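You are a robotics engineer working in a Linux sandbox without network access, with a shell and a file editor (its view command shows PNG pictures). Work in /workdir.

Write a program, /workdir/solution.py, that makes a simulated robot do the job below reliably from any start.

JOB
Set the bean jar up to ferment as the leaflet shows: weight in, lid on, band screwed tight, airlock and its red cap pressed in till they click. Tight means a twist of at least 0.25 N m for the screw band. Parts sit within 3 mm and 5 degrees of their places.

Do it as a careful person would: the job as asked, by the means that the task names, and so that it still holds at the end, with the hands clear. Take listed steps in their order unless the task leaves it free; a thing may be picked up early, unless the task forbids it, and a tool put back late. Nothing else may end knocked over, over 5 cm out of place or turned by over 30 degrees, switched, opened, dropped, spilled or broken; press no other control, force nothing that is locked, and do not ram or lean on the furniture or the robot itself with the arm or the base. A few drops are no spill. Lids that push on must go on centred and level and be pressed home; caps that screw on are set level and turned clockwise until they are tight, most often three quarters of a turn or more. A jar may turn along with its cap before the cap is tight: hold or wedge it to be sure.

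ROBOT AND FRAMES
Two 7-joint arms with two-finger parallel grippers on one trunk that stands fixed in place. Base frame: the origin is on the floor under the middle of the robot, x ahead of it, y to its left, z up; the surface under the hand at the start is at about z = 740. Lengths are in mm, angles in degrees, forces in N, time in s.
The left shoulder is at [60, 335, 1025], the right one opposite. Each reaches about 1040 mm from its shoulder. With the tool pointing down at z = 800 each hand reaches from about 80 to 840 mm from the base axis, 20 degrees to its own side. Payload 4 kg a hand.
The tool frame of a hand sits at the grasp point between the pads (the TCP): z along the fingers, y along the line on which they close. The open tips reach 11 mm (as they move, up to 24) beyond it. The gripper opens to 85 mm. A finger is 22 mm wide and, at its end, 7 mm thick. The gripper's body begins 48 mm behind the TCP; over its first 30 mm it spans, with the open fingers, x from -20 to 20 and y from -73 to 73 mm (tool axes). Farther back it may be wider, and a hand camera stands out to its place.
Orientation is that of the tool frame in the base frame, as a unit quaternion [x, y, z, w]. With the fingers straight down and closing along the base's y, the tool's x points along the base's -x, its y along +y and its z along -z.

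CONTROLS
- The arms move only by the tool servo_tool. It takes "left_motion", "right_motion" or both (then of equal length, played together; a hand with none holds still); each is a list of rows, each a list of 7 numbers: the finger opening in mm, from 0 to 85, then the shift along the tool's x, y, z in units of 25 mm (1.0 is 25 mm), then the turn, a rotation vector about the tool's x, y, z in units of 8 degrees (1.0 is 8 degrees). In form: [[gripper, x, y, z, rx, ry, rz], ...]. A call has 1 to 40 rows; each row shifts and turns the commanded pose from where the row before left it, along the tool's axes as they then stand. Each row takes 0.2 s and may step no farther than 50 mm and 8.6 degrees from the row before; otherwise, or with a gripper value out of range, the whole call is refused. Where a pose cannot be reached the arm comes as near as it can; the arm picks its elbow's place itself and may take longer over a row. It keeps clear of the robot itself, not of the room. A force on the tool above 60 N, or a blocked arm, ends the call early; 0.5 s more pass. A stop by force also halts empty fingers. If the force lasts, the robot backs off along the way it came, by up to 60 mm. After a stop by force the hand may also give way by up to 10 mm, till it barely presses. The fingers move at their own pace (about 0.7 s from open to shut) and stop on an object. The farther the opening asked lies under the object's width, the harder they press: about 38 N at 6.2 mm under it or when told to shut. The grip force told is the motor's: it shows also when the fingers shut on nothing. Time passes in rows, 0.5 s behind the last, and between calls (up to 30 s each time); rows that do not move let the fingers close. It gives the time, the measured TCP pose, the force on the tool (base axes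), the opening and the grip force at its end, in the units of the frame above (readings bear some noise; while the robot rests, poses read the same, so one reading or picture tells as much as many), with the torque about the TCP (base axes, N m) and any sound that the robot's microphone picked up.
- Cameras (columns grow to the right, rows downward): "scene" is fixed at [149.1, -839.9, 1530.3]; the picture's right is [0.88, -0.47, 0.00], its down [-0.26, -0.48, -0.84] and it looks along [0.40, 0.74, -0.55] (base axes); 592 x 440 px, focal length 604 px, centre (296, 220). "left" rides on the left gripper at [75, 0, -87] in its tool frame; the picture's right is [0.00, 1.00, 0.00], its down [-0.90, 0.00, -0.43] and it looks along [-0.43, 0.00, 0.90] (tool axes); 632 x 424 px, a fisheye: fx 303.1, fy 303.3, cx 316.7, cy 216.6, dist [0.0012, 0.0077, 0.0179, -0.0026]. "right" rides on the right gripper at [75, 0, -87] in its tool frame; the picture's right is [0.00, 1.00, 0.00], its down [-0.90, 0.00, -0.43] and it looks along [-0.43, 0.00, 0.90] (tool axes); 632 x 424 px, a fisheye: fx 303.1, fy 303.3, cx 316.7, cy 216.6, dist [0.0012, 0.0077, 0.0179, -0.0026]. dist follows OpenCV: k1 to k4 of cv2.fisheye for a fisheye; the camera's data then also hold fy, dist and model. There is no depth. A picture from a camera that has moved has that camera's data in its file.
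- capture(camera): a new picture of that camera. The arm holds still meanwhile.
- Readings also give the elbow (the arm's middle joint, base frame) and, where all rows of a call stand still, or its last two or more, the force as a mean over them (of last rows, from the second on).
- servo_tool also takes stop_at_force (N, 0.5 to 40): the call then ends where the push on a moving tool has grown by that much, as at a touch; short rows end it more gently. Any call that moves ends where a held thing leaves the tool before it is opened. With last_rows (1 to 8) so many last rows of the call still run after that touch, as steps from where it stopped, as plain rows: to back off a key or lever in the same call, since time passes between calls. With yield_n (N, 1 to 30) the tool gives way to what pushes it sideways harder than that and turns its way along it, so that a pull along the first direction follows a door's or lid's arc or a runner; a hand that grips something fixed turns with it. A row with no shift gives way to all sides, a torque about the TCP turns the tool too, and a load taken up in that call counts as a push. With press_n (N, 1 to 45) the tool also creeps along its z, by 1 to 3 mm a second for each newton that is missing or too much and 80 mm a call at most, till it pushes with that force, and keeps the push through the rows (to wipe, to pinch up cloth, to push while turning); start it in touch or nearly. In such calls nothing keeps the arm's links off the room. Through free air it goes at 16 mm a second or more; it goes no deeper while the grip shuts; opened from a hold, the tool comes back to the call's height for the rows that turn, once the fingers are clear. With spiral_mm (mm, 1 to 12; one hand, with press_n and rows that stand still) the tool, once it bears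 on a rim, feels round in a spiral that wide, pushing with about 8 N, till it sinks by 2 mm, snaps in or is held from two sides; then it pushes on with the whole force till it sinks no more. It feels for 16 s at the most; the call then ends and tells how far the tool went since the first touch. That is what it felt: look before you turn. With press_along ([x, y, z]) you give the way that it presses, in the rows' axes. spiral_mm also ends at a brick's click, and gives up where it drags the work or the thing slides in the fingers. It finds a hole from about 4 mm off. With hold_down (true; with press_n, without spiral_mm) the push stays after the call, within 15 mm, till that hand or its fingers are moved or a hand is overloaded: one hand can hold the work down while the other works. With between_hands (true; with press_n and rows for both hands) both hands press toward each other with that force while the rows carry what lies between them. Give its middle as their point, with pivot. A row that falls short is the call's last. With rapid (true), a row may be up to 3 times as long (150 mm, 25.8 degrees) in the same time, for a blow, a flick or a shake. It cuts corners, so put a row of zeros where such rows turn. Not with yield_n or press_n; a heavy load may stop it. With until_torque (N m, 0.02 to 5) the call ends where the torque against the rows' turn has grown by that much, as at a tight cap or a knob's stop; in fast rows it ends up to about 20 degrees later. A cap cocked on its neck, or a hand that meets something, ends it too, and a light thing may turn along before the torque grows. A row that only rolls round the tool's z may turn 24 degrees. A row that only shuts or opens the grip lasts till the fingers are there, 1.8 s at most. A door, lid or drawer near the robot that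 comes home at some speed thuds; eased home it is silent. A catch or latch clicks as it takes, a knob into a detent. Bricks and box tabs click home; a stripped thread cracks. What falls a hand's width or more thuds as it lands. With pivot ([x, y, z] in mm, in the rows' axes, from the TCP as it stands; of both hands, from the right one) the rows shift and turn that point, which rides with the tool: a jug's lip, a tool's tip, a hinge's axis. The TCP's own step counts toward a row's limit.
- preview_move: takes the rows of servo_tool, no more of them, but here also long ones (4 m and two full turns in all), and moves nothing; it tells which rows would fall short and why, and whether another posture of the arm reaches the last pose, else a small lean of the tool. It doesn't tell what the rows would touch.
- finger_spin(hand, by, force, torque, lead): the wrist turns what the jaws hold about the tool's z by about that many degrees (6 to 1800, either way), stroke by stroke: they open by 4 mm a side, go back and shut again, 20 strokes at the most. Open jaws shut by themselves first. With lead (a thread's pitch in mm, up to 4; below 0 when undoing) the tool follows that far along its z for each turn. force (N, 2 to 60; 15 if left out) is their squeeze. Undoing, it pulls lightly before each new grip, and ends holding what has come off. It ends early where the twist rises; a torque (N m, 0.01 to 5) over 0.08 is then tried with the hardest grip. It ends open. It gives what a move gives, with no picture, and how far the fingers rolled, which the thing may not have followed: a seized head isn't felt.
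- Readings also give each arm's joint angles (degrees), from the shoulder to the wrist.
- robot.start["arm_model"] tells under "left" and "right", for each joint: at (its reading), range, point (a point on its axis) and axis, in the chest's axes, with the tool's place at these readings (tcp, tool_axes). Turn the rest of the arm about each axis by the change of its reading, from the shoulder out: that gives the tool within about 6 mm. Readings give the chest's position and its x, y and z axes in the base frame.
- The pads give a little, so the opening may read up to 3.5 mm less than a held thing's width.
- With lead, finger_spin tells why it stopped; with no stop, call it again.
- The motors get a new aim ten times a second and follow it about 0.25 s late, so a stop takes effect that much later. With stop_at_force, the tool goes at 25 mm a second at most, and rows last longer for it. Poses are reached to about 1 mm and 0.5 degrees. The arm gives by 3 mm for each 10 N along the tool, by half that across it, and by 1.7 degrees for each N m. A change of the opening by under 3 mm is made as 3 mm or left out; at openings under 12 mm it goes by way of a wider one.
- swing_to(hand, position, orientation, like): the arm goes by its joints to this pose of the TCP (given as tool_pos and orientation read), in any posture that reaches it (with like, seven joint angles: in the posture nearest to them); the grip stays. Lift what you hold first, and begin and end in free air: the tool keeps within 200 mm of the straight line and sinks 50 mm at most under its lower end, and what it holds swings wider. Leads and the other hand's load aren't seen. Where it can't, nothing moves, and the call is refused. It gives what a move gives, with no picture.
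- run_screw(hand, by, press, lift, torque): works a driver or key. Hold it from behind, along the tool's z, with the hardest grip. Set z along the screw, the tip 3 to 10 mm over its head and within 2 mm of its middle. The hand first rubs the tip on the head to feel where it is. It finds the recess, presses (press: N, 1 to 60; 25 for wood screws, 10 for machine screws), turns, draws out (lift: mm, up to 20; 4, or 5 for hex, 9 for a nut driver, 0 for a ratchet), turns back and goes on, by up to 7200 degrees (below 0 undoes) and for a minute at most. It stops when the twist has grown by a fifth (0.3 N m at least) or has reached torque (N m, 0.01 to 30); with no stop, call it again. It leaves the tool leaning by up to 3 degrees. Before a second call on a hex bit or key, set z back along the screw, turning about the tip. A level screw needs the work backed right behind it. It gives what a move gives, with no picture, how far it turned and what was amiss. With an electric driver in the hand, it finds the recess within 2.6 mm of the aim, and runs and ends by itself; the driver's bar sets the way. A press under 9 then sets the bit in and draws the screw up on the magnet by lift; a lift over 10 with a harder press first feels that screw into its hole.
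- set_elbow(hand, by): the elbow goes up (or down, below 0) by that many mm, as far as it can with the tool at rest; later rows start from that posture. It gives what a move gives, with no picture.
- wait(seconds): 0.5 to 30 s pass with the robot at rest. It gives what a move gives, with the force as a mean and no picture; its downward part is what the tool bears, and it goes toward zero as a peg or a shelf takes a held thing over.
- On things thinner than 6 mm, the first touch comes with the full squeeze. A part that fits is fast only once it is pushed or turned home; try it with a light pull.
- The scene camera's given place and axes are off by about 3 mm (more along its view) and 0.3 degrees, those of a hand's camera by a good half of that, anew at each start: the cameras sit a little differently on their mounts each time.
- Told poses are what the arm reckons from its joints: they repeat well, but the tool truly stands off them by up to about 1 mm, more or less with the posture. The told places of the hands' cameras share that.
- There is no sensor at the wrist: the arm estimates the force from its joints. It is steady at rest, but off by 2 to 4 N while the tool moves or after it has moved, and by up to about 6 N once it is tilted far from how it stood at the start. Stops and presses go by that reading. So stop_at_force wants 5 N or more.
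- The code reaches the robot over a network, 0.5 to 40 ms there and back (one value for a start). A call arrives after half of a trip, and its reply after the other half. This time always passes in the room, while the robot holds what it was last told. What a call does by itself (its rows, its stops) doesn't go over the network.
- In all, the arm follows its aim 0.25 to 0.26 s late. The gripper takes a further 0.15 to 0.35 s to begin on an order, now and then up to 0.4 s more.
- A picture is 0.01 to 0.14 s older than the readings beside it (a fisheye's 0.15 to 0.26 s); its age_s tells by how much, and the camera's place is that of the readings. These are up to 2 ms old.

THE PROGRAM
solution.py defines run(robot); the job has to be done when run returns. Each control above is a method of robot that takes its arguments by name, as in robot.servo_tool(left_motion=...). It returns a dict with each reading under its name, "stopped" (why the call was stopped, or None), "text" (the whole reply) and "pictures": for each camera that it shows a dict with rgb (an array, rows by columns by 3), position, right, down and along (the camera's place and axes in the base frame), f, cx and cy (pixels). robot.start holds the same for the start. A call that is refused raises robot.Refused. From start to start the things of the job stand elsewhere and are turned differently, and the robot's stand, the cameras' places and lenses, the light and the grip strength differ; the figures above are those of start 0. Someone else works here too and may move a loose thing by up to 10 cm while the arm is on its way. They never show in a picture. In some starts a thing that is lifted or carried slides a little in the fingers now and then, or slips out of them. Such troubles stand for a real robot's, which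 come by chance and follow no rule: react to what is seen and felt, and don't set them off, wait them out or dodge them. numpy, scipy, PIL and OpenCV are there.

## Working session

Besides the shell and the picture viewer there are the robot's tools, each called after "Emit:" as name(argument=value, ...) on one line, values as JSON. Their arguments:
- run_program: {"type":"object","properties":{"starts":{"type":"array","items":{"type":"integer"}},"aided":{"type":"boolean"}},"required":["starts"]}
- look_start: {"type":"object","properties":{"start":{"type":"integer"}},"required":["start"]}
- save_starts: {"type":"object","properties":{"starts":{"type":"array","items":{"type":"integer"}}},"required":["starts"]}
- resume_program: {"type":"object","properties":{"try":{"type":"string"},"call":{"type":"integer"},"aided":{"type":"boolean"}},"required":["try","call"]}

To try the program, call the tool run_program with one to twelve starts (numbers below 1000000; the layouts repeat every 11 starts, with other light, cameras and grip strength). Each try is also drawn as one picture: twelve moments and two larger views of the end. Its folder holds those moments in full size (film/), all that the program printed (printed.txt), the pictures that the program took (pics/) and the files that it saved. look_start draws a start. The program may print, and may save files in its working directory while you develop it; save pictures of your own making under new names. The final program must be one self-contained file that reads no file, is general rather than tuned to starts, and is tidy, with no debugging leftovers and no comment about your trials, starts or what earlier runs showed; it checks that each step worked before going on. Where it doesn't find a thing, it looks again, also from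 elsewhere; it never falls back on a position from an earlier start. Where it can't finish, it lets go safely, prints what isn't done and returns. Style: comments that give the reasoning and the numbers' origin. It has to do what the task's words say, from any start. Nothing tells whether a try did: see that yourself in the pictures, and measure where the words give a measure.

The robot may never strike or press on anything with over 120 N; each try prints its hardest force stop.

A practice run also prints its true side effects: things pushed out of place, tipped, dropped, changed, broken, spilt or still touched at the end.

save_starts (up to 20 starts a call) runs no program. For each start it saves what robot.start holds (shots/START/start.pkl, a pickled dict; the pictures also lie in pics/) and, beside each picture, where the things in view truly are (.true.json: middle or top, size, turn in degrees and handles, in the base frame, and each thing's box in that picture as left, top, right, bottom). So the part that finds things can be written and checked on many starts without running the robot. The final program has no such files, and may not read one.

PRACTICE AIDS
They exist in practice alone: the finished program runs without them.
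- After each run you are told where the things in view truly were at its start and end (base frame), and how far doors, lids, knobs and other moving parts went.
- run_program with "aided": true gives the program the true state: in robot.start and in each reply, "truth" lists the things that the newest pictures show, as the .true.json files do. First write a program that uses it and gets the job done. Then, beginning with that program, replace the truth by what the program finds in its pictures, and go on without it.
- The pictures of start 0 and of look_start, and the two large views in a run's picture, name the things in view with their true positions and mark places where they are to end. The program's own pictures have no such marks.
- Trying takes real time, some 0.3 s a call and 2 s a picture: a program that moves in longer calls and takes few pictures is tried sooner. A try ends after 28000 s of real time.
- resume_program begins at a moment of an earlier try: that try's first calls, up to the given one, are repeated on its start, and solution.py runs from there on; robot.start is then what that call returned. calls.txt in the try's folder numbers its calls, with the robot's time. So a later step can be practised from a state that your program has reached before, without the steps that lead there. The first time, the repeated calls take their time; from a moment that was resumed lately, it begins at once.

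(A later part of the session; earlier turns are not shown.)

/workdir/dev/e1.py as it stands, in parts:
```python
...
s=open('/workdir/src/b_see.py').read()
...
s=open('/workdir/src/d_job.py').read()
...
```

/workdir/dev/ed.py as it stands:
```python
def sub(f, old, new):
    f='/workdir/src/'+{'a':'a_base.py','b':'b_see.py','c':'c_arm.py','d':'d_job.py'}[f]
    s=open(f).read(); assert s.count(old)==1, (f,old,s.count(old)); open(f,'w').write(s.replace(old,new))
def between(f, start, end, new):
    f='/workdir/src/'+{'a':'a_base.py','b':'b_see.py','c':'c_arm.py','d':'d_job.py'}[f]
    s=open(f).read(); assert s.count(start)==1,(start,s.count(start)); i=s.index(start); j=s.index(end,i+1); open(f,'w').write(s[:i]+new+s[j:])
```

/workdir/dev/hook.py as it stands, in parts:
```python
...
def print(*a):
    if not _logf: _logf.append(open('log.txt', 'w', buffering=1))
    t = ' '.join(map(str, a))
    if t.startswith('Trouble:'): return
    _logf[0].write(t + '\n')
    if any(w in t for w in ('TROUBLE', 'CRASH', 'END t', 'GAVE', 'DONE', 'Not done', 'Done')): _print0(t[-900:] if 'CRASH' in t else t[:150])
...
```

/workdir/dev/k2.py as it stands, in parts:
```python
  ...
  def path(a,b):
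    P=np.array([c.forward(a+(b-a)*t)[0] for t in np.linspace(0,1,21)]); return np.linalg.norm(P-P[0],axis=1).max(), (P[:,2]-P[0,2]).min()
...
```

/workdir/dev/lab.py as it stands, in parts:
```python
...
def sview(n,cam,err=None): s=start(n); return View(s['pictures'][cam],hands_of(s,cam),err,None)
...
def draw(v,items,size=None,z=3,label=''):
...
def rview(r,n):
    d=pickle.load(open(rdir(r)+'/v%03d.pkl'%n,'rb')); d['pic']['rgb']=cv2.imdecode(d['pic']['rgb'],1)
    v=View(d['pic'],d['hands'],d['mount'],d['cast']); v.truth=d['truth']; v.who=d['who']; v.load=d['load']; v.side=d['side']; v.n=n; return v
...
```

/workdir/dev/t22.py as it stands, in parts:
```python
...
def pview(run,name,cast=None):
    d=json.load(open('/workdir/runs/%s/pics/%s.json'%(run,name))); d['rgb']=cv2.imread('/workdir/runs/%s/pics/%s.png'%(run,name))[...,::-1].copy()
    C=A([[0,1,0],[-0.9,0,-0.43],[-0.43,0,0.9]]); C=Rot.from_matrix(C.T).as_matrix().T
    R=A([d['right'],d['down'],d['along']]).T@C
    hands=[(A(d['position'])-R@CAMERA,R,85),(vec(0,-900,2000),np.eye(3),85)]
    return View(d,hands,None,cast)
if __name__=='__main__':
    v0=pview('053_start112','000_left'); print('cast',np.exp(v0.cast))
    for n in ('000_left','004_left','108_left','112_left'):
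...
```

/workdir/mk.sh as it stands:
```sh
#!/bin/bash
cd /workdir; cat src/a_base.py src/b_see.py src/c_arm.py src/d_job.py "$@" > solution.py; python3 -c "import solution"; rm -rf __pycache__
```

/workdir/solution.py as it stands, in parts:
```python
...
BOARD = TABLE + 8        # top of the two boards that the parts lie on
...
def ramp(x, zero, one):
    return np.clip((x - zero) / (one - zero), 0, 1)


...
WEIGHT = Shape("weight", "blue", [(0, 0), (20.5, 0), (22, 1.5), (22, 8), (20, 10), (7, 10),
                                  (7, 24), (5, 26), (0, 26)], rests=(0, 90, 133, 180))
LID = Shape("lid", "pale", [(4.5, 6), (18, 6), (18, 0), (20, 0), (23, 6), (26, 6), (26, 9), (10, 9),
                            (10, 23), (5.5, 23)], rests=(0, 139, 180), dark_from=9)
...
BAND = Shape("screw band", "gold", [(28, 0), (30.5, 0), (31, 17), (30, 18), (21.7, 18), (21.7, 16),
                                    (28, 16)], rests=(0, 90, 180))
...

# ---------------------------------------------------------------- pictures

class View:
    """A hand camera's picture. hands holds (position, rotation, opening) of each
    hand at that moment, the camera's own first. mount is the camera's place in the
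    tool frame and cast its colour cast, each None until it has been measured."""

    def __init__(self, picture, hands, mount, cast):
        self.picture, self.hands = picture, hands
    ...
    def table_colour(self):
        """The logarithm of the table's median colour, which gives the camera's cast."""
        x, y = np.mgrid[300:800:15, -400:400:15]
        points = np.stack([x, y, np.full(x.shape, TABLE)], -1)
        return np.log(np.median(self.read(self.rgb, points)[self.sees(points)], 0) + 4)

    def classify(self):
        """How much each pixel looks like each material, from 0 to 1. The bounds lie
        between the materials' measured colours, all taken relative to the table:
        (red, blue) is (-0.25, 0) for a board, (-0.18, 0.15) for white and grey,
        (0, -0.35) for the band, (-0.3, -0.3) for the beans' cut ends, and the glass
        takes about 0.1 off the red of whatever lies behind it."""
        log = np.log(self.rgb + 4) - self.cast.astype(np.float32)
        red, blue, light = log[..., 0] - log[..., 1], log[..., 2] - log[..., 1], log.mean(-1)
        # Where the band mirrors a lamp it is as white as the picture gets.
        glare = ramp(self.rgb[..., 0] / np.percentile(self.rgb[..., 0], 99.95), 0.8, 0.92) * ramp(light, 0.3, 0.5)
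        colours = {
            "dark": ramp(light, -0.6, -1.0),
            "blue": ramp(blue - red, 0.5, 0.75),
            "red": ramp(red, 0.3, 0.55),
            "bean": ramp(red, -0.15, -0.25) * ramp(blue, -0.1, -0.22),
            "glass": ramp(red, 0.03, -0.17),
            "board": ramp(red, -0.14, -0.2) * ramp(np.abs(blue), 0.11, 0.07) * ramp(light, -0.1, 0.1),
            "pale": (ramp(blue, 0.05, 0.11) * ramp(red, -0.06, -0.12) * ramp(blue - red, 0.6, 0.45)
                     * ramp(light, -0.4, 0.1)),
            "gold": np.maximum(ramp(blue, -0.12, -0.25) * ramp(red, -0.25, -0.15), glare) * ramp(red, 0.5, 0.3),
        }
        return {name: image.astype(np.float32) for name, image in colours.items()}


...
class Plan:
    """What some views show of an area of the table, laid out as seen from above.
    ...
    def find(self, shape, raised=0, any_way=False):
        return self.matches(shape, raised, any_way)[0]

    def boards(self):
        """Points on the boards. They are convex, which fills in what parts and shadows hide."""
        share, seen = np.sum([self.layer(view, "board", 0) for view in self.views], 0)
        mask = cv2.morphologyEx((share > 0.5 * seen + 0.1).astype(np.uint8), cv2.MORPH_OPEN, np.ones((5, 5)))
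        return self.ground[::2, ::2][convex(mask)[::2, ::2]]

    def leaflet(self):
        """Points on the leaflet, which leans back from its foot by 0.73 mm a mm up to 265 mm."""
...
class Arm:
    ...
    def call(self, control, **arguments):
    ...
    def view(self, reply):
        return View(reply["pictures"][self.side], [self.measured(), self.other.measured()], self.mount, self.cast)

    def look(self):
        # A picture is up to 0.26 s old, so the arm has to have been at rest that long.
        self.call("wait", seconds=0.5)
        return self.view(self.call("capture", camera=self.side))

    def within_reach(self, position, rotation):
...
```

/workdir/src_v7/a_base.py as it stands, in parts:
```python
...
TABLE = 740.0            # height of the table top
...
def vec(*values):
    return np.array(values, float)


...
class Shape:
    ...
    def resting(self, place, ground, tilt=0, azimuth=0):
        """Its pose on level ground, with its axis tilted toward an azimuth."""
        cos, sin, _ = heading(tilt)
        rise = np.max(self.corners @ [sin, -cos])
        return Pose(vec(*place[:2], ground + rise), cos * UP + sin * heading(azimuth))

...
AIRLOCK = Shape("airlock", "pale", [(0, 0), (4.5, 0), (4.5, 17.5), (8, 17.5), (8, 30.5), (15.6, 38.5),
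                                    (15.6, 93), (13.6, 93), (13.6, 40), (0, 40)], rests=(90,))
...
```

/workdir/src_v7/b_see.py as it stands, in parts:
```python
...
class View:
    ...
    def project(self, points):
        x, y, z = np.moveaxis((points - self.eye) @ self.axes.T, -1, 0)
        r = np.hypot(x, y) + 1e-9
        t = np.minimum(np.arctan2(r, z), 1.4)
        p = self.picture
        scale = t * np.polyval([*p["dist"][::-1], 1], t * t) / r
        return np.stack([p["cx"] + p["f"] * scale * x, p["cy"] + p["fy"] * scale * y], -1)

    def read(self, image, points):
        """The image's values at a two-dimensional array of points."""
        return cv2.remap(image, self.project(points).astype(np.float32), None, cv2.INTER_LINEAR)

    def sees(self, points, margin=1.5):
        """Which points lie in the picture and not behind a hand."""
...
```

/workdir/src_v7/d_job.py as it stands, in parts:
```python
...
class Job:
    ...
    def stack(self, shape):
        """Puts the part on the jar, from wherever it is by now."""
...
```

```bash
cd /workdir && ./mk.sh && cd dev && cat > t26.py <<'E'
from lab import *
import os
from multiprocessing import Pool
def one(s):
    out=[]
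    for cam in ('left','right'):
        v=sview(s,cam)
        x, y = np.mgrid[300:800:15, -400:400:15]
        P = np.stack([x, y, np.full(x.shape, TABLE)], -1)
        seen=v.sees(P); S=v.read(v.rgb,P)[seen]
        L=np.log(S+4); r=L[:,0]-L[:,1]; b=L[:,2]-L[:,1]
        c=v.cast; near=np.mean((abs(r-(c[0]-c[1]))<0.06)&(abs(b-(c[2]-c[1]))<0.06))
        out.append((int(seen.sum()),s,cam[0],near,v.hands[0][0].round(),np.exp(c[1]),c[0]-c[1],c[2]-c[1],(v.picture['rgb'].min(2)>245).mean()))
    return out
if __name__=='__main__':
    with Pool(8) as p: R=sum(p.map(one,sorted(map(int,os.listdir('/workdir/shots')))),[])
    print(len(R),'samples pct',np.percentile([r[0] for r in R],[0,1,5,50,100]),'near pct',np.percentile([r[3] for r in R],[0,1,5,50,100]),'burnt',np.percentile([r[8] for r in R],[50,80,90,95,99,100]))
    for r in sorted(R,key=lambda r:r[0])[:14]: print(r[:3],'near %.2f'%r[3],r[4],'%.0f %.2f %.2f'%r[5:8])
    print()
    for r in sorted(R,key=lambda r:r[3])[:8]: print(r[:3],'near %.2f'%r[3],r[4],'%.0f %.2f %.2f'%r[5:8])
E
python3 t26.py
```

```text
282 samples pct [ 894.    975.45 1513.55 1637.   1723.  ] near pct [0.52 0.52 0.57 0.71 0.8 ] burnt [0.   0.   0.   0.   0.02 0.04]
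(894, 1079, 'l') near 0.73 [ 437.  617. 1039.] 84 0.25 -0.25
(910, 37, 'l') near 0.70 [ 422.  638. 1044.] 74 0.14 -0.15
(939, 1035, 'l') near 0.75 [ 437.  617. 1043.] 87 0.20 -0.16
(984, 1002, 'r') near 0.80 [ 285. -595. 1071.] 82 0.25 -0.22
(996, 1060, 'l') near 0.75 [ 324.  557. 1052.] 84 0.17 -0.20
(1038, 1011, 'l') near 0.69 [ 462.  584. 1060.] 58 0.17 -0.12
(1044, 1010, 'l') near 0.78 [ 314.  568. 1069.] 88 0.26 -0.23
(1058, 1009, 'l') near 0.75 [ 338.  542. 1058.] 79 0.25 -0.23
(1081, 1050, 'l') near 0.76 [ 450.  601. 1077.] 92 0.29 -0.27
(1373, 1006, 'r') near 0.72 [ 502. -376. 1040.] 88 0.19 -0.21
(1395, 25, 'l') near 0.69 [ 340.  540. 1137.] 78 0.23 -0.26
(1491, 1086, 'r') near 0.66 [ 452. -303. 1029.] 86 0.25 -0.23
(1496, 1094, 'r') near 0.72 [ 451. -304. 1033.] 88 0.24 -0.24
(1506, 1083, 'r') near 0.70 [ 458. -293. 1031.] 71 0.22 -0.19

(1695, 1073, 'l') near 0.52 [ 418.  191. 1132.] 77 0.17 -0.14
(1569, 1075, 'l') near 0.52 [ 505.  202. 1032.] 86 0.13 -0.14
(1555, 20, 'l') near 0.52 [ 513.  260. 1042.] 100 0.18 -0.12
(1546, 31, 'r') near 0.52 [ 507. -195. 1027.] 84 0.18 -0.20
(1556, 1031, 'l') near 0.52 [ 528.  128. 1028.] 87 0.20 -0.16
(1581, 1082, 'l') near 0.53 [ 499.  218. 1032.] 93 0.13 -0.13
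(1644, 14, 'l') near 0.54 [ 504.  200. 1053.] 78 0.18 -0.16
(1615, 1090, 'l') near 0.55 [ 514.  179. 1042.] 90 0.11 -0.07
```

```bash
cd /workdir && python3 - <<'E'
import sys; sys.path.insert(0,'dev')
from ed import *
sub('b','''# ---------------------------------------------------------------- pictures

class View:''','''# ---------------------------------------------------------------- pictures

def burnt_out(rgb):
    """How nearly each pixel has all its colours at the top of their range, from 0 to 1."""
    return ramp(rgb.min(-1).astype(np.float32), 235, 250)


class View:''')
sub('b','''        colours = {
            "dark"''','''        pale = ramp(blue, 0.05, 0.11) * ramp(red, -0.06, -0.12) * ramp(blue - red, 0.6, 0.45) * ramp(light, -0.4, 0.1)
        colours = {
            "dark"''')
sub('b','''            "pale": (ramp(blue, 0.05, 0.11) * ramp(red, -0.06, -0.12) * ramp(blue - red, 0.6, 0.45)
                     * ramp(light, -0.4, 0.1)),
''','''            # White things are the first to burn out, which takes the camera's cast off them.
            "pale": np.maximum(pale, burnt_out(self.rgb)),
''')
sub('c','''        # A picture is up to 0.26 s old, so the arm has to have been at rest that long.
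        self.call("wait", seconds=0.5)
        return self.view(self.call("capture", camera=self.side))
''','''        """A view from where the hand is. The exposure lags behind a change of scene, so a
        picture with more burnt out than a white part would fill is taken a second time."""
        for _ in range(2):
            # A picture is up to 0.26 s old, so the arm has to have been at rest that long.
            self.call("wait", seconds=0.5)
            reply = self.call("capture", camera=self.side)
            if burnt_out(reply["pictures"][self.side]["rgb"]).mean() < 0.03:
                break
        return self.view(reply)
''')
E
./mk.sh && awk 'length>120' solution.py; cd dev && timeout 550 python3 - <<'E'
from t22 import *
import glob
for run in ('059_start112','059_start1045'):
    v0=pview(run,'000_left'); ims=[]
    names=sorted(f.split('/')[-1][:-4] for f in glob.glob('/workdir/runs/%s/pics/*_left.png'%run))
    for n in names:
        v=pview(run,n,v0.cast); p=Plan([v])
        lf=p.leaflet(); foot=lf[lf[:,2]<BOARD]; bd=p.boards()
        print(run[-4:],n,'burnt %.3f'%burnt_out(v.picture['rgb']).mean(),'tab %.0f'%np.exp(v.table_colour()[1]),' '.join('%s %.2f %s'%(s.name[-4:],f.support,f.centre[:2].round()) for s in (LID,WEIGHT,BAND) for f in [p.find(s)]),'foot n',len(foot),foot[:,0].min().round() if len(foot) else '', 'boards',len(bd))
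E
```

```text
t112 000_left burnt 0.041 tab 158 lid 0.95 [620.  18.] ight 0.95 [765.  88.] band 0.96 [665. 140.] foot n 24 704.0 boards 1417
t112 004_left burnt 0.118 tab 189 lid 0.78 [630.  22.] ight 0.00 [612.  15.] band 0.69 [672. 145.] foot n 23 704.0 boards 224
t112 006_left burnt 0.041 tab 148 lid 1.03 [630.  25.] ight 0.98 [770.  92.] band 1.00 [672. 145.] foot n 35 877.0 boards 3358
t112 008_left burnt 0.043 tab 151 lid 1.02 [630.  25.] ight 0.98 [770.  92.] band 1.01 [672. 145.] foot n 36 877.0 boards 3361
t112 010_left burnt 0.043 tab 151 lid 1.02 [630.  25.] ight 0.98 [770.  92.] band 1.01 [672. 145.] foot n 36 877.0 boards 3361
t112 013_left burnt 0.045 tab 154 lid 1.02 [630.  25.] ight 0.98 [770.  92.] band 1.01 [672. 145.] foot n 36 874.0 boards 3316
t112 016_left burnt 0.048 tab 164 lid 0.97 [630.  22.] ight 0.98 [770.  92.] band 1.00 [672. 145.] foot n 36 872.0 boards 2740
t112 020_left burnt 0.045 tab 156 lid 1.02 [630.  25.] ight 0.98 [770.  92.] band 1.01 [672. 145.] foot n 36 874.0 boards 3274
t112 024_left burnt 0.049 tab 165 lid 0.96 [630.  22.] ight 0.98 [770.  92.] band 0.99 [672. 145.] foot n 33 872.0 boards 2692
t112 027_left burnt 0.048 tab 164 lid 0.97 [630.  22.] ight 0.98 [770.  92.] band 0.99 [672. 145.] foot n 34 872.0 boards 2725
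t112 031_left burnt 0.045 tab 156 lid 1.02 [630.  25.] ight 0.98 [770.  92.] band 1.01 [672. 145.] foot n 36 874.0 boards 3278
t112 034_left burnt 0.028 tab 159 lid 1.03 [630.  22.] ight 0.98 [770.  92.] band 0.96 [672. 145.] foot n 34 872.0 boards 3196
t112 036_left burnt 0.029 tab 163 lid 1.00 [630.  22.] ight 0.98 [770.  92.] band 0.95 [672. 142.] foot n 36 872.0 boards 3002
t112 038_left burnt 0.038 tab 173 lid 0.90 [630.  22.] ight 0.98 [770.  92.] band 0.87 [672. 145.] foot n 30 734.0 boards 1970
t112 041_left burnt 0.027 tab 158 lid 1.03 [630.  22.] ight 0.98 [770.  92.] band 0.97 [672. 142.] foot n 34 872.0 boards 3265
t112 043_left burnt 0.023 tab 148 lid 1.05 [630.  22.] ight 0.98 [770.  92.] band 0.96 [672. 142.] foot n 29 877.0 boards 3387
t112 047_left burnt 0.027 tab 157 lid 1.04 [630.  22.] ight 0.98 [770.  92.] band 0.97 [672. 142.] foot n 33 872.0 boards 3290
t112 050_left burnt 0.025 tab 151 lid 1.05 [630.  22.] ight 0.98 [770.  92.] band 0.97 [672. 142.] foot n 29 874.0 boards 3378
t112 054_left burnt 0.023 tab 148 lid 1.05 [630.  22.] ight 0.98 [770.  92.] band 0.96 [672. 145.] foot n 29 877.0 boards 3384
t112 058_left burnt 0.026 tab 154 lid 1.04 [630.  22.] ight 0.98 [770.  92.] band 0.97 [672. 142.] foot n 29 874.0 boards 3346
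t112 061_left burnt 0.029 tab 163 lid 1.00 [630.  22.] ight 0.98 [770.  92.] band 0.95 [672. 142.] foot n 34 872.0 boards 2985
1045 000_left burnt 0.027 tab 127 lid 1.00 [675. 285.] ight 0.98 [615. 218.] band 1.05 [582. 120.] foot n 39 847.0 boards 3151
1045 004_left burnt 0.054 tab 135 lid 0.85 [672. 285.] ight 0.98 [620. 220.] band 1.04 [582. 120.] foot n 37 860.0 boards 3666
1045 006_left burnt 0.005 tab 119 lid 0.83 [672. 285.] ight 0.98 [618. 220.] band 1.03 [582. 120.] foot n 29 870.0 boards 3339
1045 008_left burnt 0.036 tab 127 lid 0.83 [672. 285.] ight 0.98 [618. 220.] band 1.04 [582. 120.] foot n 30 860.0 boards 3551
1045 010_left burnt 0.031 tab 126 lid 0.83 [672. 285.] ight 0.98 [618. 220.] band 1.04 [582. 120.] foot n 30 862.0 boards 3482
1045 013_left burnt 0.015 tab 123 lid 0.83 [672. 285.] ight 0.98 [618. 220.] band 1.04 [582. 120.] foot n 29 867.0 boards 3461
1045 016_left burnt 0.000 tab 114 lid 0.84 [672. 285.] ight 0.98 [618. 220.] band 1.01 [582. 120.] foot n 29 872.0 boards 3276
1045 020_left burnt 0.018 tab 123 lid 0.84 [672. 285.] ight 0.98 [618. 220.] band 1.04 [582. 120.] foot n 29 864.0 boards 3460
1045 024_left burnt 0.011 tab 121 lid 0.83 [672. 285.] ight 0.98 [618. 220.] band 1.04 [582. 120.] foot n 29 870.0 boards 3454
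1045 027_left burnt 0.041 tab 128 lid 0.83 [672. 285.] ight 0.98 [618. 220.] band 1.04 [582. 120.] foot n 32 860.0 boards 3602
1045 031_left burnt 0.005 tab 119 lid 0.83 [672. 285.] ight 0.98 [618. 220.] band 1.03 [582. 120.] foot n 29 872.0 boards 3453
1045 034_left burnt 0.039 tab 135 lid 0.99 [672. 285.] ight 0.98 [618. 218.] band 1.04 [582. 120.] foot n 38 857.0 boards 3827
1045 036_left burnt 0.034 tab 131 lid 0.95 [672. 285.] ight 0.98 [618. 218.] band 1.03 [582. 120.] foot n 37 860.0 boards 3516
1045 038_left burnt 0.011 tab 123 lid 0.92 [672. 285.] ight 0.98 [618. 218.] band 1.03 [582. 120.] foot n 31 867.0 boards 3448
1045 041_left burnt 0.019 tab 125 lid 0.92 [672. 285.] ight 0.98 [618. 218.] band 1.03 [582. 120.] foot n 31 864.0 boards 3452
1045 043_left burnt 0.028 tab 128 lid 0.93 [672. 285.] ight 0.98 [618. 218.] band 1.03 [582. 120.] foot n 35 860.0 boards 3483
1045 047_left burnt 0.000 tab 115 lid 0.93 [672. 285.] ight 0.98 [618. 218.] band 1.02 [582. 120.] foot n 29 872.0 boards 3286
1045 050_left burnt 0.006 tab 121 lid 0.92 [672. 285.] ight 0.98 [618. 218.] band 1.03 [582. 120.] foot n 29 872.0 boards 3448
1045 054_left burnt 0.030 tab 129 lid 0.93 [672. 285.] ight 0.98 [618. 218.] band 1.03 [582. 120.] foot n 36 860.0 boards 3547
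1045 058_left burnt 0.000 tab 113 lid 0.93 [672. 285.] ight 0.98 [618. 218.] band 1.00 [582. 120.] foot n 30 872.0 boards 3271
1045 061_left burnt 0.029 tab 129 lid 0.93 [672. 285.] ight 0.98 [618. 218.] band 1.03 [582. 120.] foot n 35 860.0 boards 3536
```

```bash
cd /workdir && ./mk.sh dev/hook.py
```

```text
(no output)
```

Emit:
run_program(starts=[112,1045,1016,1084,1015,1090,1023,1091,1008,1050,1011,1002])

```text
start 112: the program ran to its end; ended at 519 s after 359 calls; force stops 0; side effects: none; picture: runs/060_start112/film.png
truly, at the start (base frame, mm): bean jar middle [729.0, -91.0, 807.0], turned -74.0 degrees; pickle weight middle [770.0, 90.0, 761.0], turned -16.0 degrees; vented lid middle [627.0, 19.0, 756.0], turned -161.0 degrees; screw band middle [669.0, 142.0, 757.0], turned 18.0 degrees; airlock middle [743.0, -195.0, 764.0], turned -109.0 degrees; airlock cap middle [708.0, -350.0, 755.0], turned 172.0 degrees; pale green board middle [746.0, 110.0, 744.0], turned -90.0 degrees
truly, at the end (base frame, mm): bean jar middle [729.0, -90.0, 807.0], turned -74.0 degrees; pickle weight middle [730.0, -91.0, 855.0], turned -15.0 degrees; vented lid middle [730.0, -90.0, 880.0], turned 148.0 degrees; screw band middle [729.0, -90.0, 871.0], turned -167.0 degrees; airlock middle [730.0, -90.0, 921.0], turned -110.0 degrees; airlock cap middle [730.0, -90.0, 964.0], turned 171.0 degrees; pale green peg board middle [730.0, -272.0, 754.0], turned -94.0 degrees; pale green board middle [746.0, 110.0, 744.0], turned -90.0 degrees
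Done: the jar is set up to ferment.
END t 519 calls 359 pics 72

start 1045: the program ran to its end; ended at 509 s after 339 calls; force stops 0; side effects: none; picture: runs/060_start1045/film.png
truly, at the start (base frame, mm): bean jar middle [660.0, -24.0, 807.0], turned -70.0 degrees; pickle weight middle [619.0, 216.0, 761.0], turned -174.0 degrees; vented lid middle [674.0, 282.0, 759.0], turned 83.0 degrees; screw band middle [584.0, 119.0, 755.0], turned -170.0 degrees; airlock middle [653.0, -143.0, 764.0], turned -107.0 degrees; airlock cap middle [732.0, -229.0, 755.0], turned -171.0 degrees; pale green board middle [698.0, 182.0, 744.0], turned -99.0 degrees; pale green peg board middle [685.0, -196.0, 754.0], turned -95.0 degrees
truly, at the end (base frame, mm): bean jar middle [659.0, -23.0, 807.0], turned -69.0 degrees; pickle weight middle [660.0, -23.0, 855.0], turned 176.0 degrees; vented lid middle [659.0, -23.0, 880.0], turned 63.0 degrees; screw band middle [659.0, -23.0, 871.0], turned -31.0 degrees; airlock middle [659.0, -23.0, 921.0], turned -109.0 degrees; airlock cap middle [660.0, -23.0, 964.0], turned 159.0 degrees; pale green peg board middle [685.0, -196.0, 754.0], turned -95.0 degrees; pale green board middle [698.0, 182.0, 744.0], turned -99.0 degrees
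Done: the jar is set up to ferment.
END t 509 calls 339 pics 67

start 1016: the program ran to its end; ended at 1053 s after 733 calls; force stops 0; side effects: none; picture: runs/060_start1016/film.png
truly, at the start (base frame, mm): bean jar middle [661.0, -13.0, 807.0], turned -105.0 degrees; pickle weight middle [766.0, 251.0, 761.0], turned 171.0 degrees; vented lid middle [582.0, 176.0, 759.0], turned 99.0 degrees; screw band middle [727.0, 125.0, 757.0], turned 172.0 degrees; airlock middle [710.0, -279.0, 764.0], turned 137.0 degrees; airlock cap middle [793.0, -138.0, 752.0], turned -126.0 degrees; pale green board middle [680.0, 164.0, 744.0], turned -79.0 degrees; pale green peg board middle [676.0, -231.0, 754.0], turned -96.0 degrees
truly, at the end (base frame, mm): bean jar middle [432.0, 40.0, 771.0], turned -149.0 degrees; pickle weight middle [404.0, 87.0, 769.0], turned -149.0 degrees; vented lid middle [394.0, 103.0, 770.0], turned 31.0 degrees; screw band middle [399.0, 95.0, 771.0], turned 31.0 degrees; airlock middle [371.0, 142.0, 770.0], turned -150.0 degrees; airlock cap middle [793.0, -138.0, 752.0], turned -126.0 degrees; pale green peg board middle [676.0, -231.0, 754.0], turned -96.0 degrees; pale green board middle [680.0, 164.0, 744.0], turned -79.0 degrees
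 369.0 #232 TROUBLE check_seat<stack: the airlock does not sit on the jar as it should
 442.8 #282 TROUBLE locate<grasp: the airlock is not made out anywhere
 522.8 #334 TROUBLE locate<grasp: the airlock is not made out anywhere
 599.4 #386 TROUBLE locate<grasp: the airlock is not made out anywhere
 675.8 #438 TROUBLE locate<grasp: the airlock is not made out anywhere
 755.9 #492 TROUBLE locate<grasp: the airlock is not made out anywhere
 833.8 #544 TROUBLE locate<grasp: the airlock is not made out anywhere
 912.3 #596 TROUBLE locate<grasp: the airlock is not made out anywhere
 952.5 #632 TROUBLE find_jar<return_jar: the jar is not made out
 983.8 #665 TROUBLE find_jar<recover: the jar is not made out
1015.5 #698 TROUBLE find_jar<recover: the jar is not made out
1050.1 #731 TROUBLE find_jar<recover: the jar is not made out
Not done: press the airlock in, press the red cap on, put the jar back.
END t 1053 calls 733 pics 202

start 1084: the program ran to its end; ended at 524 s after 365 calls; force stops 0; side effects: none; picture: runs/060_start1084/film.png
truly, at the start (base frame, mm): bean jar middle [660.0, -59.0, 807.0], turned -81.0 degrees; pickle weight middle [616.0, 89.0, 761.0], turned -116.0 degrees; vented lid middle [758.0, 255.0, 759.0], turned 121.0 degrees; screw band middle [604.0, 188.0, 757.0], turned -15.0 degrees; airlock middle [647.0, -342.0, 764.0], turned 5.0 degrees; airlock cap middle [607.0, -228.0, 755.0], turned 136.0 degrees
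truly, at the end (base frame, mm): bean jar middle [660.0, -58.0, 807.0], turned -80.0 degrees; pickle weight middle [662.0, -59.0, 855.0], turned -117.0 degrees; vented lid middle [660.0, -58.0, 880.0], turned 112.0 degrees; screw band middle [660.0, -58.0, 871.0], turned 160.0 degrees; airlock middle [660.0, -58.0, 920.0], turned -99.0 degrees; airlock cap middle [660.0, -58.0, 964.0], turned 155.0 degrees; pale green peg board middle [696.0, -240.0, 754.0], turned -90.0 degrees; pale green board middle [689.0, 172.0, 744.0], turned -93.0 degrees
Done: the jar is set up to ferment.
END t 524 calls 365 pics 69

start 1015: the program ran to its end; ended at 603 s after 406 calls; force stops 0; side effects: none; picture: runs/060_start1015/film.png
truly, at the start (base frame, mm): bean jar middle [675.0, -85.0, 807.0], turned -100.0 degrees; pickle weight middle [702.0, 56.0, 761.0], turned -118.0 degrees; vented lid middle [761.0, 174.0, 759.0], turned -16.0 degrees; screw band middle [581.0, 15.0, 755.0], turned -164.0 degrees; airlock middle [677.0, -331.0, 764.0], turned 150.0 degrees; airlock cap middle [600.0, -197.0, 755.0], turned 26.0 degrees; pale green peg board middle [647.0, -282.0, 754.0], turned -97.0 degrees; pale green board middle [697.0, 91.0, 744.0], turned -92.0 degrees
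truly, at the end (base frame, mm): bean jar middle [677.0, -84.0, 807.0], turned -102.0 degrees; pickle weight middle [676.0, -84.0, 855.0], turned -123.0 degrees; vented lid middle [677.0, -84.0, 880.0], turned -30.0 degrees; screw band middle [677.0, -84.0, 871.0], turned -17.0 degrees; airlock middle [677.0, -84.0, 921.0], turned -46.0 degrees; airlock cap middle [677.0, -83.0, 964.0], turned 9.0 degrees; pale green peg board middle [647.0, -282.0, 754.0], turned -97.0 degrees; pale green board middle [697.0, 91.0, 744.0], turned -92.0 degrees
 320.5 #193 TROUBLE swing<travel: the airlock slipped out of the fingers
 465.8 #302 TROUBLE travel<hover: the red cap slipped out of the fingers
Done: the jar is set up to ferment.
END t 603 calls 406 pics 84

start 1090: the program ran to its end; ended at 552 s after 372 calls; force stops 0; side effects: none; picture: runs/060_start1090/film.png
truly, at the start (base frame, mm): bean jar middle [657.0, -66.0, 807.0], turned -110.0 degrees; pickle weight middle [725.0, 83.0, 761.0], turned -40.0 degrees; vented lid middle [785.0, 191.0, 759.0], turned 16.0 degrees; screw band middle [577.0, 122.0, 757.0], turned 121.0 degrees; airlock middle [648.0, -342.0, 764.0], turned 165.0 degrees; airlock cap middle [740.0, -255.0, 755.0], turned 86.0 degrees; pale green board middle [689.0, 114.0, 744.0], turned -93.0 degrees; pale green peg board middle [654.0, -258.0, 754.0], turned -102.0 degrees
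truly, at the end (base frame, mm): bean jar middle [655.0, -65.0, 807.0], turned -110.0 degrees; pickle weight middle [656.0, -65.0, 855.0], turned -39.0 degrees; vented lid middle [655.0, -65.0, 880.0], turned -2.0 degrees; screw band middle [655.0, -65.0, 871.0], turned -84.0 degrees; airlock middle [655.0, -65.0, 920.0], turned -98.0 degrees; airlock cap middle [655.0, -65.0, 964.0], turned 76.0 degrees; pale green peg board middle [654.0, -258.0, 754.0], turned -102.0 degrees; pale green board middle [689.0, 114.0, 744.0], turned -93.0 degrees
Done: the jar is set up to ferment.
END t 552 calls 372 pics 73

start 1023: the program ran to its end; ended at 529 s after 353 calls; force stops 1, the hardest at 60 N; side effects: none; picture: runs/060_start1023/film.png
truly, at the start (base frame, mm): bean jar middle [660.0, -24.0, 807.0], turned -70.0 degrees; pickle weight middle [619.0, 216.0, 761.0], turned -174.0 degrees; vented lid middle [674.0, 282.0, 759.0], turned 83.0 degrees; screw band middle [584.0, 119.0, 755.0], turned -170.0 degrees; airlock middle [653.0, -143.0, 764.0], turned -107.0 degrees; airlock cap middle [732.0, -229.0, 755.0], turned -171.0 degrees; pale green peg board middle [685.0, -196.0, 754.0], turned -95.0 degrees; pale green board middle [698.0, 182.0, 744.0], turned -99.0 degrees
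truly, at the end (base frame, mm): bean jar middle [661.0, -24.0, 807.0], turned -69.0 degrees; pickle weight middle [662.0, -24.0, 855.0], turned 176.0 degrees; vented lid middle [661.0, -24.0, 880.0], turned 63.0 degrees; screw band middle [661.0, -24.0, 871.0], turned -36.0 degrees; airlock middle [661.0, -24.0, 921.0], turned -99.0 degrees; airlock cap middle [662.0, -24.0, 964.0], turned 149.0 degrees; pale green peg board middle [685.0, -196.0, 754.0], turned -95.0 degrees; pale green board middle [698.0, 182.0, 744.0], turned -99.0 degrees
 308.0 #185 TROUBLE grasp<pick_up: the airlock is no longer where it was
Done: the jar is set up to ferment.
END t 529 calls 353 pics 72

start 1091: the program ran to its end; ended at 509 s after 334 calls; force stops 0; side effects: none; picture: runs/060_start1091/film.png
truly, at the start (base frame, mm): bean jar middle [729.0, -91.0, 807.0], turned -74.0 degrees; pickle weight middle [770.0, 90.0, 761.0], turned -16.0 degrees; vented lid middle [627.0, 19.0, 756.0], turned -161.0 degrees; screw band middle [669.0, 142.0, 757.0], turned 18.0 degrees; airlock middle [743.0, -195.0, 764.0], turned -109.0 degrees; airlock cap middle [708.0, -350.0, 755.0], turned 172.0 degrees; pale green peg board middle [730.0, -272.0, 754.0], turned -94.0 degrees; pale green board middle [746.0, 110.0, 744.0], turned -90.0 degrees
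truly, at the end (base frame, mm): bean jar middle [725.0, -92.0, 807.0], turned -78.0 degrees; pickle weight middle [726.0, -91.0, 855.0], turned -16.0 degrees; vented lid middle [725.0, -92.0, 880.0], turned 156.0 degrees; screw band middle [725.0, -92.0, 871.0], turned -168.0 degrees; airlock middle [725.0, -91.0, 921.0], turned -113.0 degrees; airlock cap middle [726.0, -91.0, 964.0], turned 167.0 degrees; pale green peg board middle [730.0, -272.0, 754.0], turned -94.0 degrees; pale green board middle [746.0, 110.0, 744.0], turned -90.0 degrees
Done: the jar is set up to ferment.
END t 509 calls 334 pics 68

start 1008: the program ran to its end; ended at 565 s after 373 calls; force stops 0; side effects: none; picture: runs/060_start1008/film.png
truly, at the start (base frame, mm): bean jar middle [711.0, 39.0, 807.0], turned -110.0 degrees; pickle weight middle [845.0, 107.0, 758.0], turned -99.0 degrees; vented lid middle [707.0, 261.0, 759.0], turned 72.0 degrees; screw band middle [655.0, 170.0, 757.0], turned -171.0 degrees; airlock middle [706.0, -253.0, 764.0], turned 56.0 degrees; airlock cap middle [625.0, -151.0, 753.0], turned -80.0 degrees
truly, at the end (base frame, mm): bean jar middle [709.0, 41.0, 807.0], turned -101.0 degrees; pickle weight middle [709.0, 41.0, 855.0], turned -176.0 degrees; vented lid middle [708.0, 41.0, 880.0], turned 48.0 degrees; screw band middle [709.0, 41.0, 871.0], turned 4.0 degrees; airlock middle [708.0, 41.0, 920.0], turned -121.0 degrees; airlock cap middle [708.0, 41.0, 964.0], turned -79.0 degrees; pale green board middle [727.0, 203.0, 744.0], turned -86.0 degrees; pale green peg board middle [746.0, -190.0, 754.0], turned -90.0 degrees
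Done: the jar is set up to ferment.
END t 565 calls 373 pics 74

start 1050: the program ran to its end; ended at 567 s after 372 calls; force stops 0; side effects: none; picture: runs/060_start1050/film.png
truly, at the start (base frame, mm): bean jar middle [710.0, -114.0, 807.0], turned -80.0 degrees; pickle weight middle [864.0, 28.0, 759.0], turned -165.0 degrees; vented lid middle [710.0, 179.0, 759.0], turned 178.0 degrees; screw band middle [682.0, 24.0, 757.0], turned -164.0 degrees; airlock middle [711.0, -376.0, 764.0], turned 42.0 degrees; airlock cap middle [781.0, -325.0, 755.0], turned 180.0 degrees; pale green peg board middle [742.0, -282.0, 754.0], turned -89.0 degrees
truly, at the end (base frame, mm): bean jar middle [710.0, -115.0, 807.0], turned -81.0 degrees; pickle weight middle [709.0, -115.0, 855.0], turned 93.0 degrees; vented lid middle [710.0, -115.0, 880.0], turned 165.0 degrees; screw band middle [710.0, -115.0, 871.0], turned 20.0 degrees; airlock middle [710.0, -115.0, 920.0], turned -111.0 degrees; airlock cap middle [710.0, -115.0, 964.0], turned 171.0 degrees; pale green peg board middle [742.0, -282.0, 754.0], turned -89.0 degrees; pale green board middle [746.0, 110.0, 744.0], turned -90.0 degrees
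  96.1 #69 TROUBLE grasp<pick_up: the weight slipped out of the fingers
Done: the jar is set up to ferment.
END t 567 calls 372 pics 76

start 1011: the program ran to its end; ended at 569 s after 377 calls; force stops 0; side effects: none; picture: runs/060_start1011/film.png
truly, at the start (base frame, mm): bean jar middle [723.0, -169.0, 807.0], turned -66.0 degrees; pickle weight middle [623.0, 40.0, 758.0], turned 5.0 degrees; vented lid middle [740.0, 145.0, 759.0], turned -100.0 degrees; screw band middle [765.0, -12.0, 757.0], turned -171.0 degrees; airlock middle [716.0, -359.0, 764.0], turned 43.0 degrees; airlock cap middle [695.0, -267.0, 755.0], turned -155.0 degrees; pale green peg board middle [743.0, -339.0, 754.0], turned -89.0 degrees
truly, at the end (base frame, mm): bean jar middle [724.0, -169.0, 807.0], turned -66.0 degrees; pickle weight middle [724.0, -171.0, 855.0], turned -79.0 degrees; vented lid middle [724.0, -170.0, 880.0], turned -102.0 degrees; screw band middle [724.0, -169.0, 871.0], turned -66.0 degrees; airlock middle [724.0, -169.0, 921.0], turned -109.0 degrees; airlock cap middle [725.0, -169.0, 964.0], turned -166.0 degrees; pale green peg board middle [743.0, -339.0, 754.0], turned -89.0 degrees
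Done: the jar is set up to ferment.
END t 569 calls 377 pics 78

start 1002: the program ran to its end; ended at 555 s after 376 calls; force stops 0; side effects: none; picture: runs/060_start1002/film.png
truly, at the start (base frame, mm): bean jar middle [657.0, -65.0, 807.0], turned -110.0 degrees; pickle weight middle [725.0, 83.0, 761.0], turned -40.0 degrees; vented lid middle [785.0, 192.0, 759.0], turned 16.0 degrees; screw band middle [577.0, 122.0, 757.0], turned 121.0 degrees; airlock middle [648.0, -342.0, 764.0], turned 165.0 degrees; airlock cap middle [740.0, -255.0, 755.0], turned 86.0 degrees; pale green board middle [689.0, 114.0, 744.0], turned -93.0 degrees
truly, at the end (base frame, mm): bean jar middle [657.0, -65.0, 807.0], turned -110.0 degrees; pickle weight middle [658.0, -66.0, 855.0], turned -37.0 degrees; vented lid middle [657.0, -65.0, 880.0], turned 10.0 degrees; screw band middle [657.0, -65.0, 871.0], turned -82.0 degrees; airlock middle [657.0, -65.0, 920.0], turned -121.0 degrees; airlock cap middle [657.0, -65.0, 964.0], turned 79.0 degrees; pale green peg board middle [655.0, -258.0, 754.0], turned -102.0 degrees; pale green board middle [689.0, 114.0, 744.0], turned -93.0 degrees
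 320.3 #194 TROUBLE swing<travel: the airlock slipped out of the fingers
 418.8 #270 TROUBLE travel<hover: the red cap slipped out of the fingers
Done: the jar is set up to ferment.
END t 555 calls 376 pics 77
```

```bash
cd /workdir && cat lg.sh && awk '$1>300 && $1<385' runs/060_start1016/log.txt | cut -c1-230 | head -70; echo; grep -n "press" runs/060_start1016/log.txt | head -30
```

```text
#!/bin/bash
# lg.sh run[.start] pattern before after width
r=${1%%.*}; s='*'; [[ $1 == *.* ]] && s=start${1##*.}
grep -h -E -B${3:-0} -A${4:-0} "$2" /workdir/runs/$(printf %03d $r)_$s/log.txt | cut -c1-${5:-175}
 306.0   fit47 airlock grasp<pick_up v[41] s 0.59 m 13 c [710.5 -279.2 763.6] d [0.7 1.0 0.0] tilt 89.7 
 309.8   fit48 airlock grasp<pick_up v[42] s 0.72 m 43 c [710.2 -278.8 763.7] d [0.4 1.4 0.1] tilt 89.1 
 313.6   fit49 airlock lies_straight<pick_up v[43] s 0.63 m 21 c [711.3 -278.9 817.6] d [0.2 0.3 0.1] tilt 89.1 
 313.6   fit50 airlock lies_straight<pick_up v[43] s 0.67 m 20 c [711.4 -278.6 817.1] d [0.4 0.6 -0.4] tilt 89.5 
 313.6   fit51 airlock lies_straight<pick_up v[43] s 0.57 m -6 c [712.4 -277.4 812.4] d [1.3 1.8 -5.2] tilt 94.4 
 330.2   fit52 airlock lies_straight<hover v[44] s 0.76 m 53 c [479.5 -45.9 1006.7] d [-0.0 0.1 0.3] tilt 0.9 
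 330.2   fit53 airlock lies_straight<hover v[44] s 0.75 m 54 c [479.4 -46.2 1006.8] d [-0.1 -0.2 0.4] tilt 1.2 
 330.2   fit54 airlock lies_straight<hover v[44] s 0.72 m 51 c [479.4 -46.4 1006.9] d [-0.2 -0.4 0.5] tilt 1.5 
 332.8   fit55 airlock lies_straight<hover v[45] s 0.70 m 35 c [479.1 -46.1 961.4] d [-0.1 -0.0 0.1] tilt 0.7 
 332.8   fit56 airlock lies_straight<hover v[45] s 0.69 m 33 c [479.1 -46.2 961.5] d [-0.2 -0.2 0.2] tilt 0.7 
 332.8   fit57 airlock lies_straight<hover v[45] s 0.64 m 1 c [480.9 -41.6 959.8] d [1.6 4.4 -1.5] tilt 4.3 
 332.8   fit58 grommet sight_jar<aim v[45] s 0.88 m 26 c [480.6 -41.4 884.9] d [-0.5 -0.4 -0.1] tilt 0.0 
 337.5   DESCENT airlock foot [-0.4 -0.5 900.0] -> [0.2 -0.2 885.9]
 363.7   find ew band matches<find_jar s 0.73 c [480.6 -41.4 871.5] 
 363.7   fit59 ew band sight_jar<find_jar v[46, 47] s 0.63 m 30 c [481.1 -41.4 871.7] d [0.5 -0.1 0.2] tilt 0.0 
 363.7   fit60 airlock check_seat<stack v[46, 47] s 0.26 m -128 c [481.2 -41.1 912.8] d [0.1 0.3 -12.2] tilt 2.6 
 369.0   find ew band matches<find_jar s 0.75 c [481.1 -41.4 871.5] 
 369.0   fit61 ew band sight_jar<find_jar v[48, 49] s 0.64 m 29 c [480.7 -41.1 871.6] d [-0.4 0.3 0.1] tilt 0.0 
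 369.0   fit62 airlock check_seat<stack v[48, 49] s 0.15 m -94 c [482.2 -43.6 919.0] d [1.5 -2.5 -6.0] tilt 2.2 
 369.0 #232 TROUBLE check_seat<stack: the airlock does not sit on the jar as it should

76:       press [476.6 -53.3 942.2] [2.8 1.1 6.4]
77:       press [476.5 -53.0 942.0] [3.1 1.2 9.7]
78:       press [476.4 -52.9 941.9] [2.8 0.5 11.7]
79:       press [476.4 -52.8 938.1] [2.8 -0.3 10.5]
80:       press [476.5 -52.9 936.6] [3.5 -0.6 10.6]
81:       press [476.4 -52.9 936.2] [3.2 -1.5 13.7]
82:       press [476.1 -53.0 935.8] [2.7 -2.1 17.5]
83:       press [476.0 -53.1 935.5] [3.4 -2.4 20.1]
84:       press [475.9 -53.2 934.9] [2.9 -2.9 23.7]
85:       press [476.0 -53.3 934.6] [1.7 -3.0 25.8]
173:Not done: press the airlock in, press the red cap on, put the jar back.
```

View /workdir/runs/060_start1016/film.png

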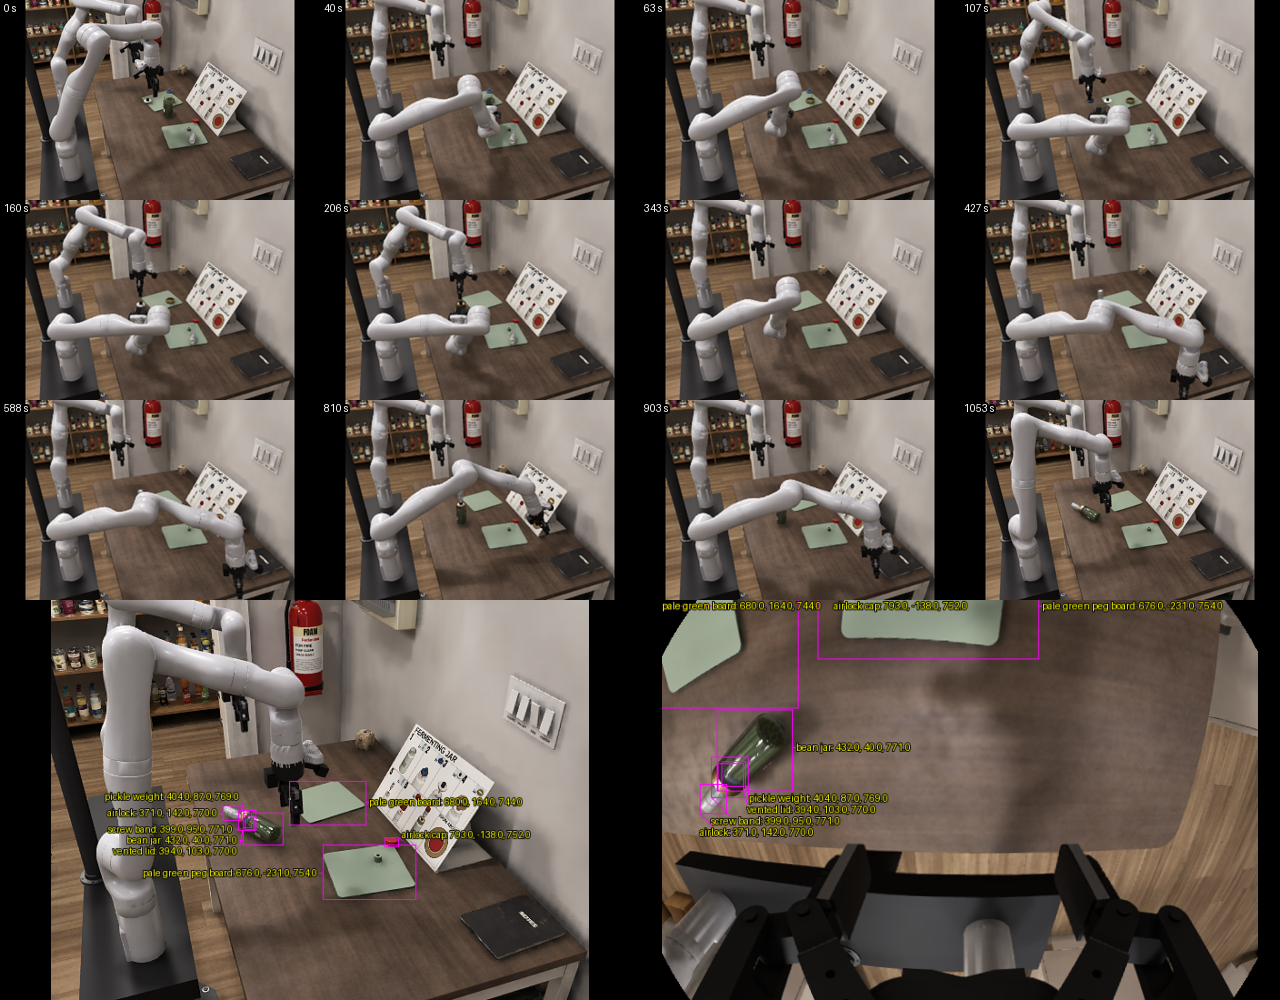

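```bash
cd /workdir && cat dev/sv.py; cd dev && python3 - <<'E'
from lab import *
r='60.1016'
ims=[]
for n in (46,47,48,49):
    v=rview(r,n)
    P=AIRLOCK.resting(vec(481,-41.3,0),877)
    a=draw(v,[],size=1) if False else None
    c=v.project(P.centre); x0,y0=int(c[0]-80),int(c[1]-80); z=3
    def crop(im): return cv2.warpAffine(np.ascontiguousarray(im),np.float32([[z,0,-z*x0],[0,z,-z*y0]]),(480,480),flags=cv2.INTER_CUBIC)
    m=(np.dstack([v.colours['gold'],v.colours['dark'],v.colours['pale']])*255).astype(np.uint8)
    ims.append(np.vstack([crop(v.picture['rgb'][...,::-1]),crop(m)]))
    print(n,'cast',np.exp(v.cast).round(),'table now',np.exp(v.table_colour()).round(),'burnt',burnt_out(v.picture['rgb']).mean())
cv2.imwrite('/workdir/view/d.png',np.hstack(ims))
E
sed -n '/^ 912/,/^ 953/p' /workdir/runs/060_start1016/log.txt | cut -c1-220 | head -30
```

```text
# show views: sv.py run n n n ... (crop centre)
from lab import *
import os
r=sys.argv[1]; ims=[]
for n in sys.argv[2:]:
    v=rview(r,int(n)); im=np.ascontiguousarray(v.picture['rgb'][:,90:540,::-1]); cv2.putText(im,'v%s %s'%(n,v.who),(4,14),0,.45,(0,255,0),1); ims.append(im)
    print(n,{k[-6:]:(t['centre'],t['tilt']) for k,t in v.truth.items() if 'board' not in k})
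if os.path.exists('/workdir/view/a.png'): os.remove('/workdir/view/a.png')
mont(ims,'/workdir/view/a.png',4 if len(ims)!=6 else 3,1)
46 cast [139. 123. 110.] table now [109.  95.  86.] burnt 0.00057643704
47 cast [139. 123. 110.] table now [113.  98.  88.] burnt 0.0003978087
48 cast [139. 123. 110.] table now [108.  93.  83.] burnt 0.00062171597
49 cast [139. 123. 110.] table now [108.  94.  85.] burnt 0.0015578975
 912.3   find peg     look_closely<locate s 0.66 c [797.5 -210.0 758.0] 
 912.3 #596 TROUBLE locate<grasp: the airlock is not made out anywhere
 924.2 #606 r servo_tool travel<close_views pos [449.9 4.4 955.9] F [-0.3 -0.1 1.3] w 85.0 J [35, 32, -9, 80, 5, 68, -10] |  | thud 
 925.2   find ew band matches<find_jar s 0.40 c [475.7 -31.1 871.5] 
 925.2   fit63 grommet sight_jar<find_jar v[162, 163] s 0.00 m -40 c [476.9 -31.0 885.0] d [1.1 0.1 -0.0] tilt 0.0 
 925.2   fit64 ew band sight_jar<find_jar v[162, 163] s 0.01 m -178 c [477.5 -31.8 871.6] d [1.7 -0.7 0.1] tilt 0.0 
 925.2   fit65 grommet sight_jar<find_jar v[162, 163] s 0.00 m -42 c [477.1 -31.2 885.1] d [-3.7 9.9 0.1] tilt 0.0 
 925.2   fit66 ew band sight_jar<find_jar v[162, 163] s 0.01 m -196 c [477.7 -32.1 871.7] d [-3.0 9.0 0.2] tilt 0.0 
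 929.3   find ew band matches<search s 0.32 c [905.0 -262.5 871.5] 
 932.6   find ew band matches<search s 0.43 c [765.0 -232.5 871.5] 
 935.0   find ew band matches<search s 0.36 c [410.0 -7.5 871.5] 
 938.9   find ew band matches<search s 0.50 c [755.0 -322.5 871.5] 
 942.2   find ew band matches<search s 0.38 c [847.5 -282.5 871.5] 
 946.3   find ew band matches<search s 0.34 c [855.0 -225.0 871.5] 
 949.8   find ew band matches<search s 0.26 c [902.5 -252.5 871.5] 
 952.5   find ew band matches<search s 0.31 c [425.0 57.5 871.5] 
 952.5 #632 TROUBLE find_jar<return_jar: the jar is not made out
 960.1   find ew band matches<find_jar s 0.18 c [468.2 28.9 871.5] 
 960.1   fit67 grommet sight_jar<find_jar v[172, 173] s 0.18 m -72 c [467.2 27.1 885.0] d [-1.0 -1.9 -0.0] tilt 0.0 
 960.1   fit68 ew band sight_jar<find_jar v[172, 173] s 0.01 m -363 c [466.2 28.3 871.4] d [-2.0 -0.6 -0.1] tilt 0.0 
 960.1   fit69 grommet sight_jar<find_jar v[172, 173] s 0.00 m -111 c [480.2 -40.8 885.0] d [-0.5 0.3 -0.0] tilt 0.0 
 960.1   fit70 ew band sight_jar<find_jar v[172, 173] s 0.00 m -427 c [480.4 -41.1 871.5] d [-0.3 -0.0 0.0] tilt 0.0 
 963.2   find ew band matches<search s 0.33 c [905.0 -262.5 871.5] 
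 965.8   find ew band matches<search s 0.37 c [765.0 -232.5 871.5] 
 968.1   find ew band matches<search s 0.36 c [410.0 -7.5 871.5] 
 971.5   find ew band matches<search s 0.54 c [755.0 -322.5 871.5] 
 974.8   find ew band matches<search s 0.35 c [847.5 -282.5 871.5] 
 978.3   find ew band matches<search s 0.32 c [855.0 -225.0 871.5] 
 981.0   find ew band matches<search s 0.24 c [902.5 -250.0 871.5] 
 983.8   find ew band matches<search s 0.30 c [427.5 57.5 871.5] 
```

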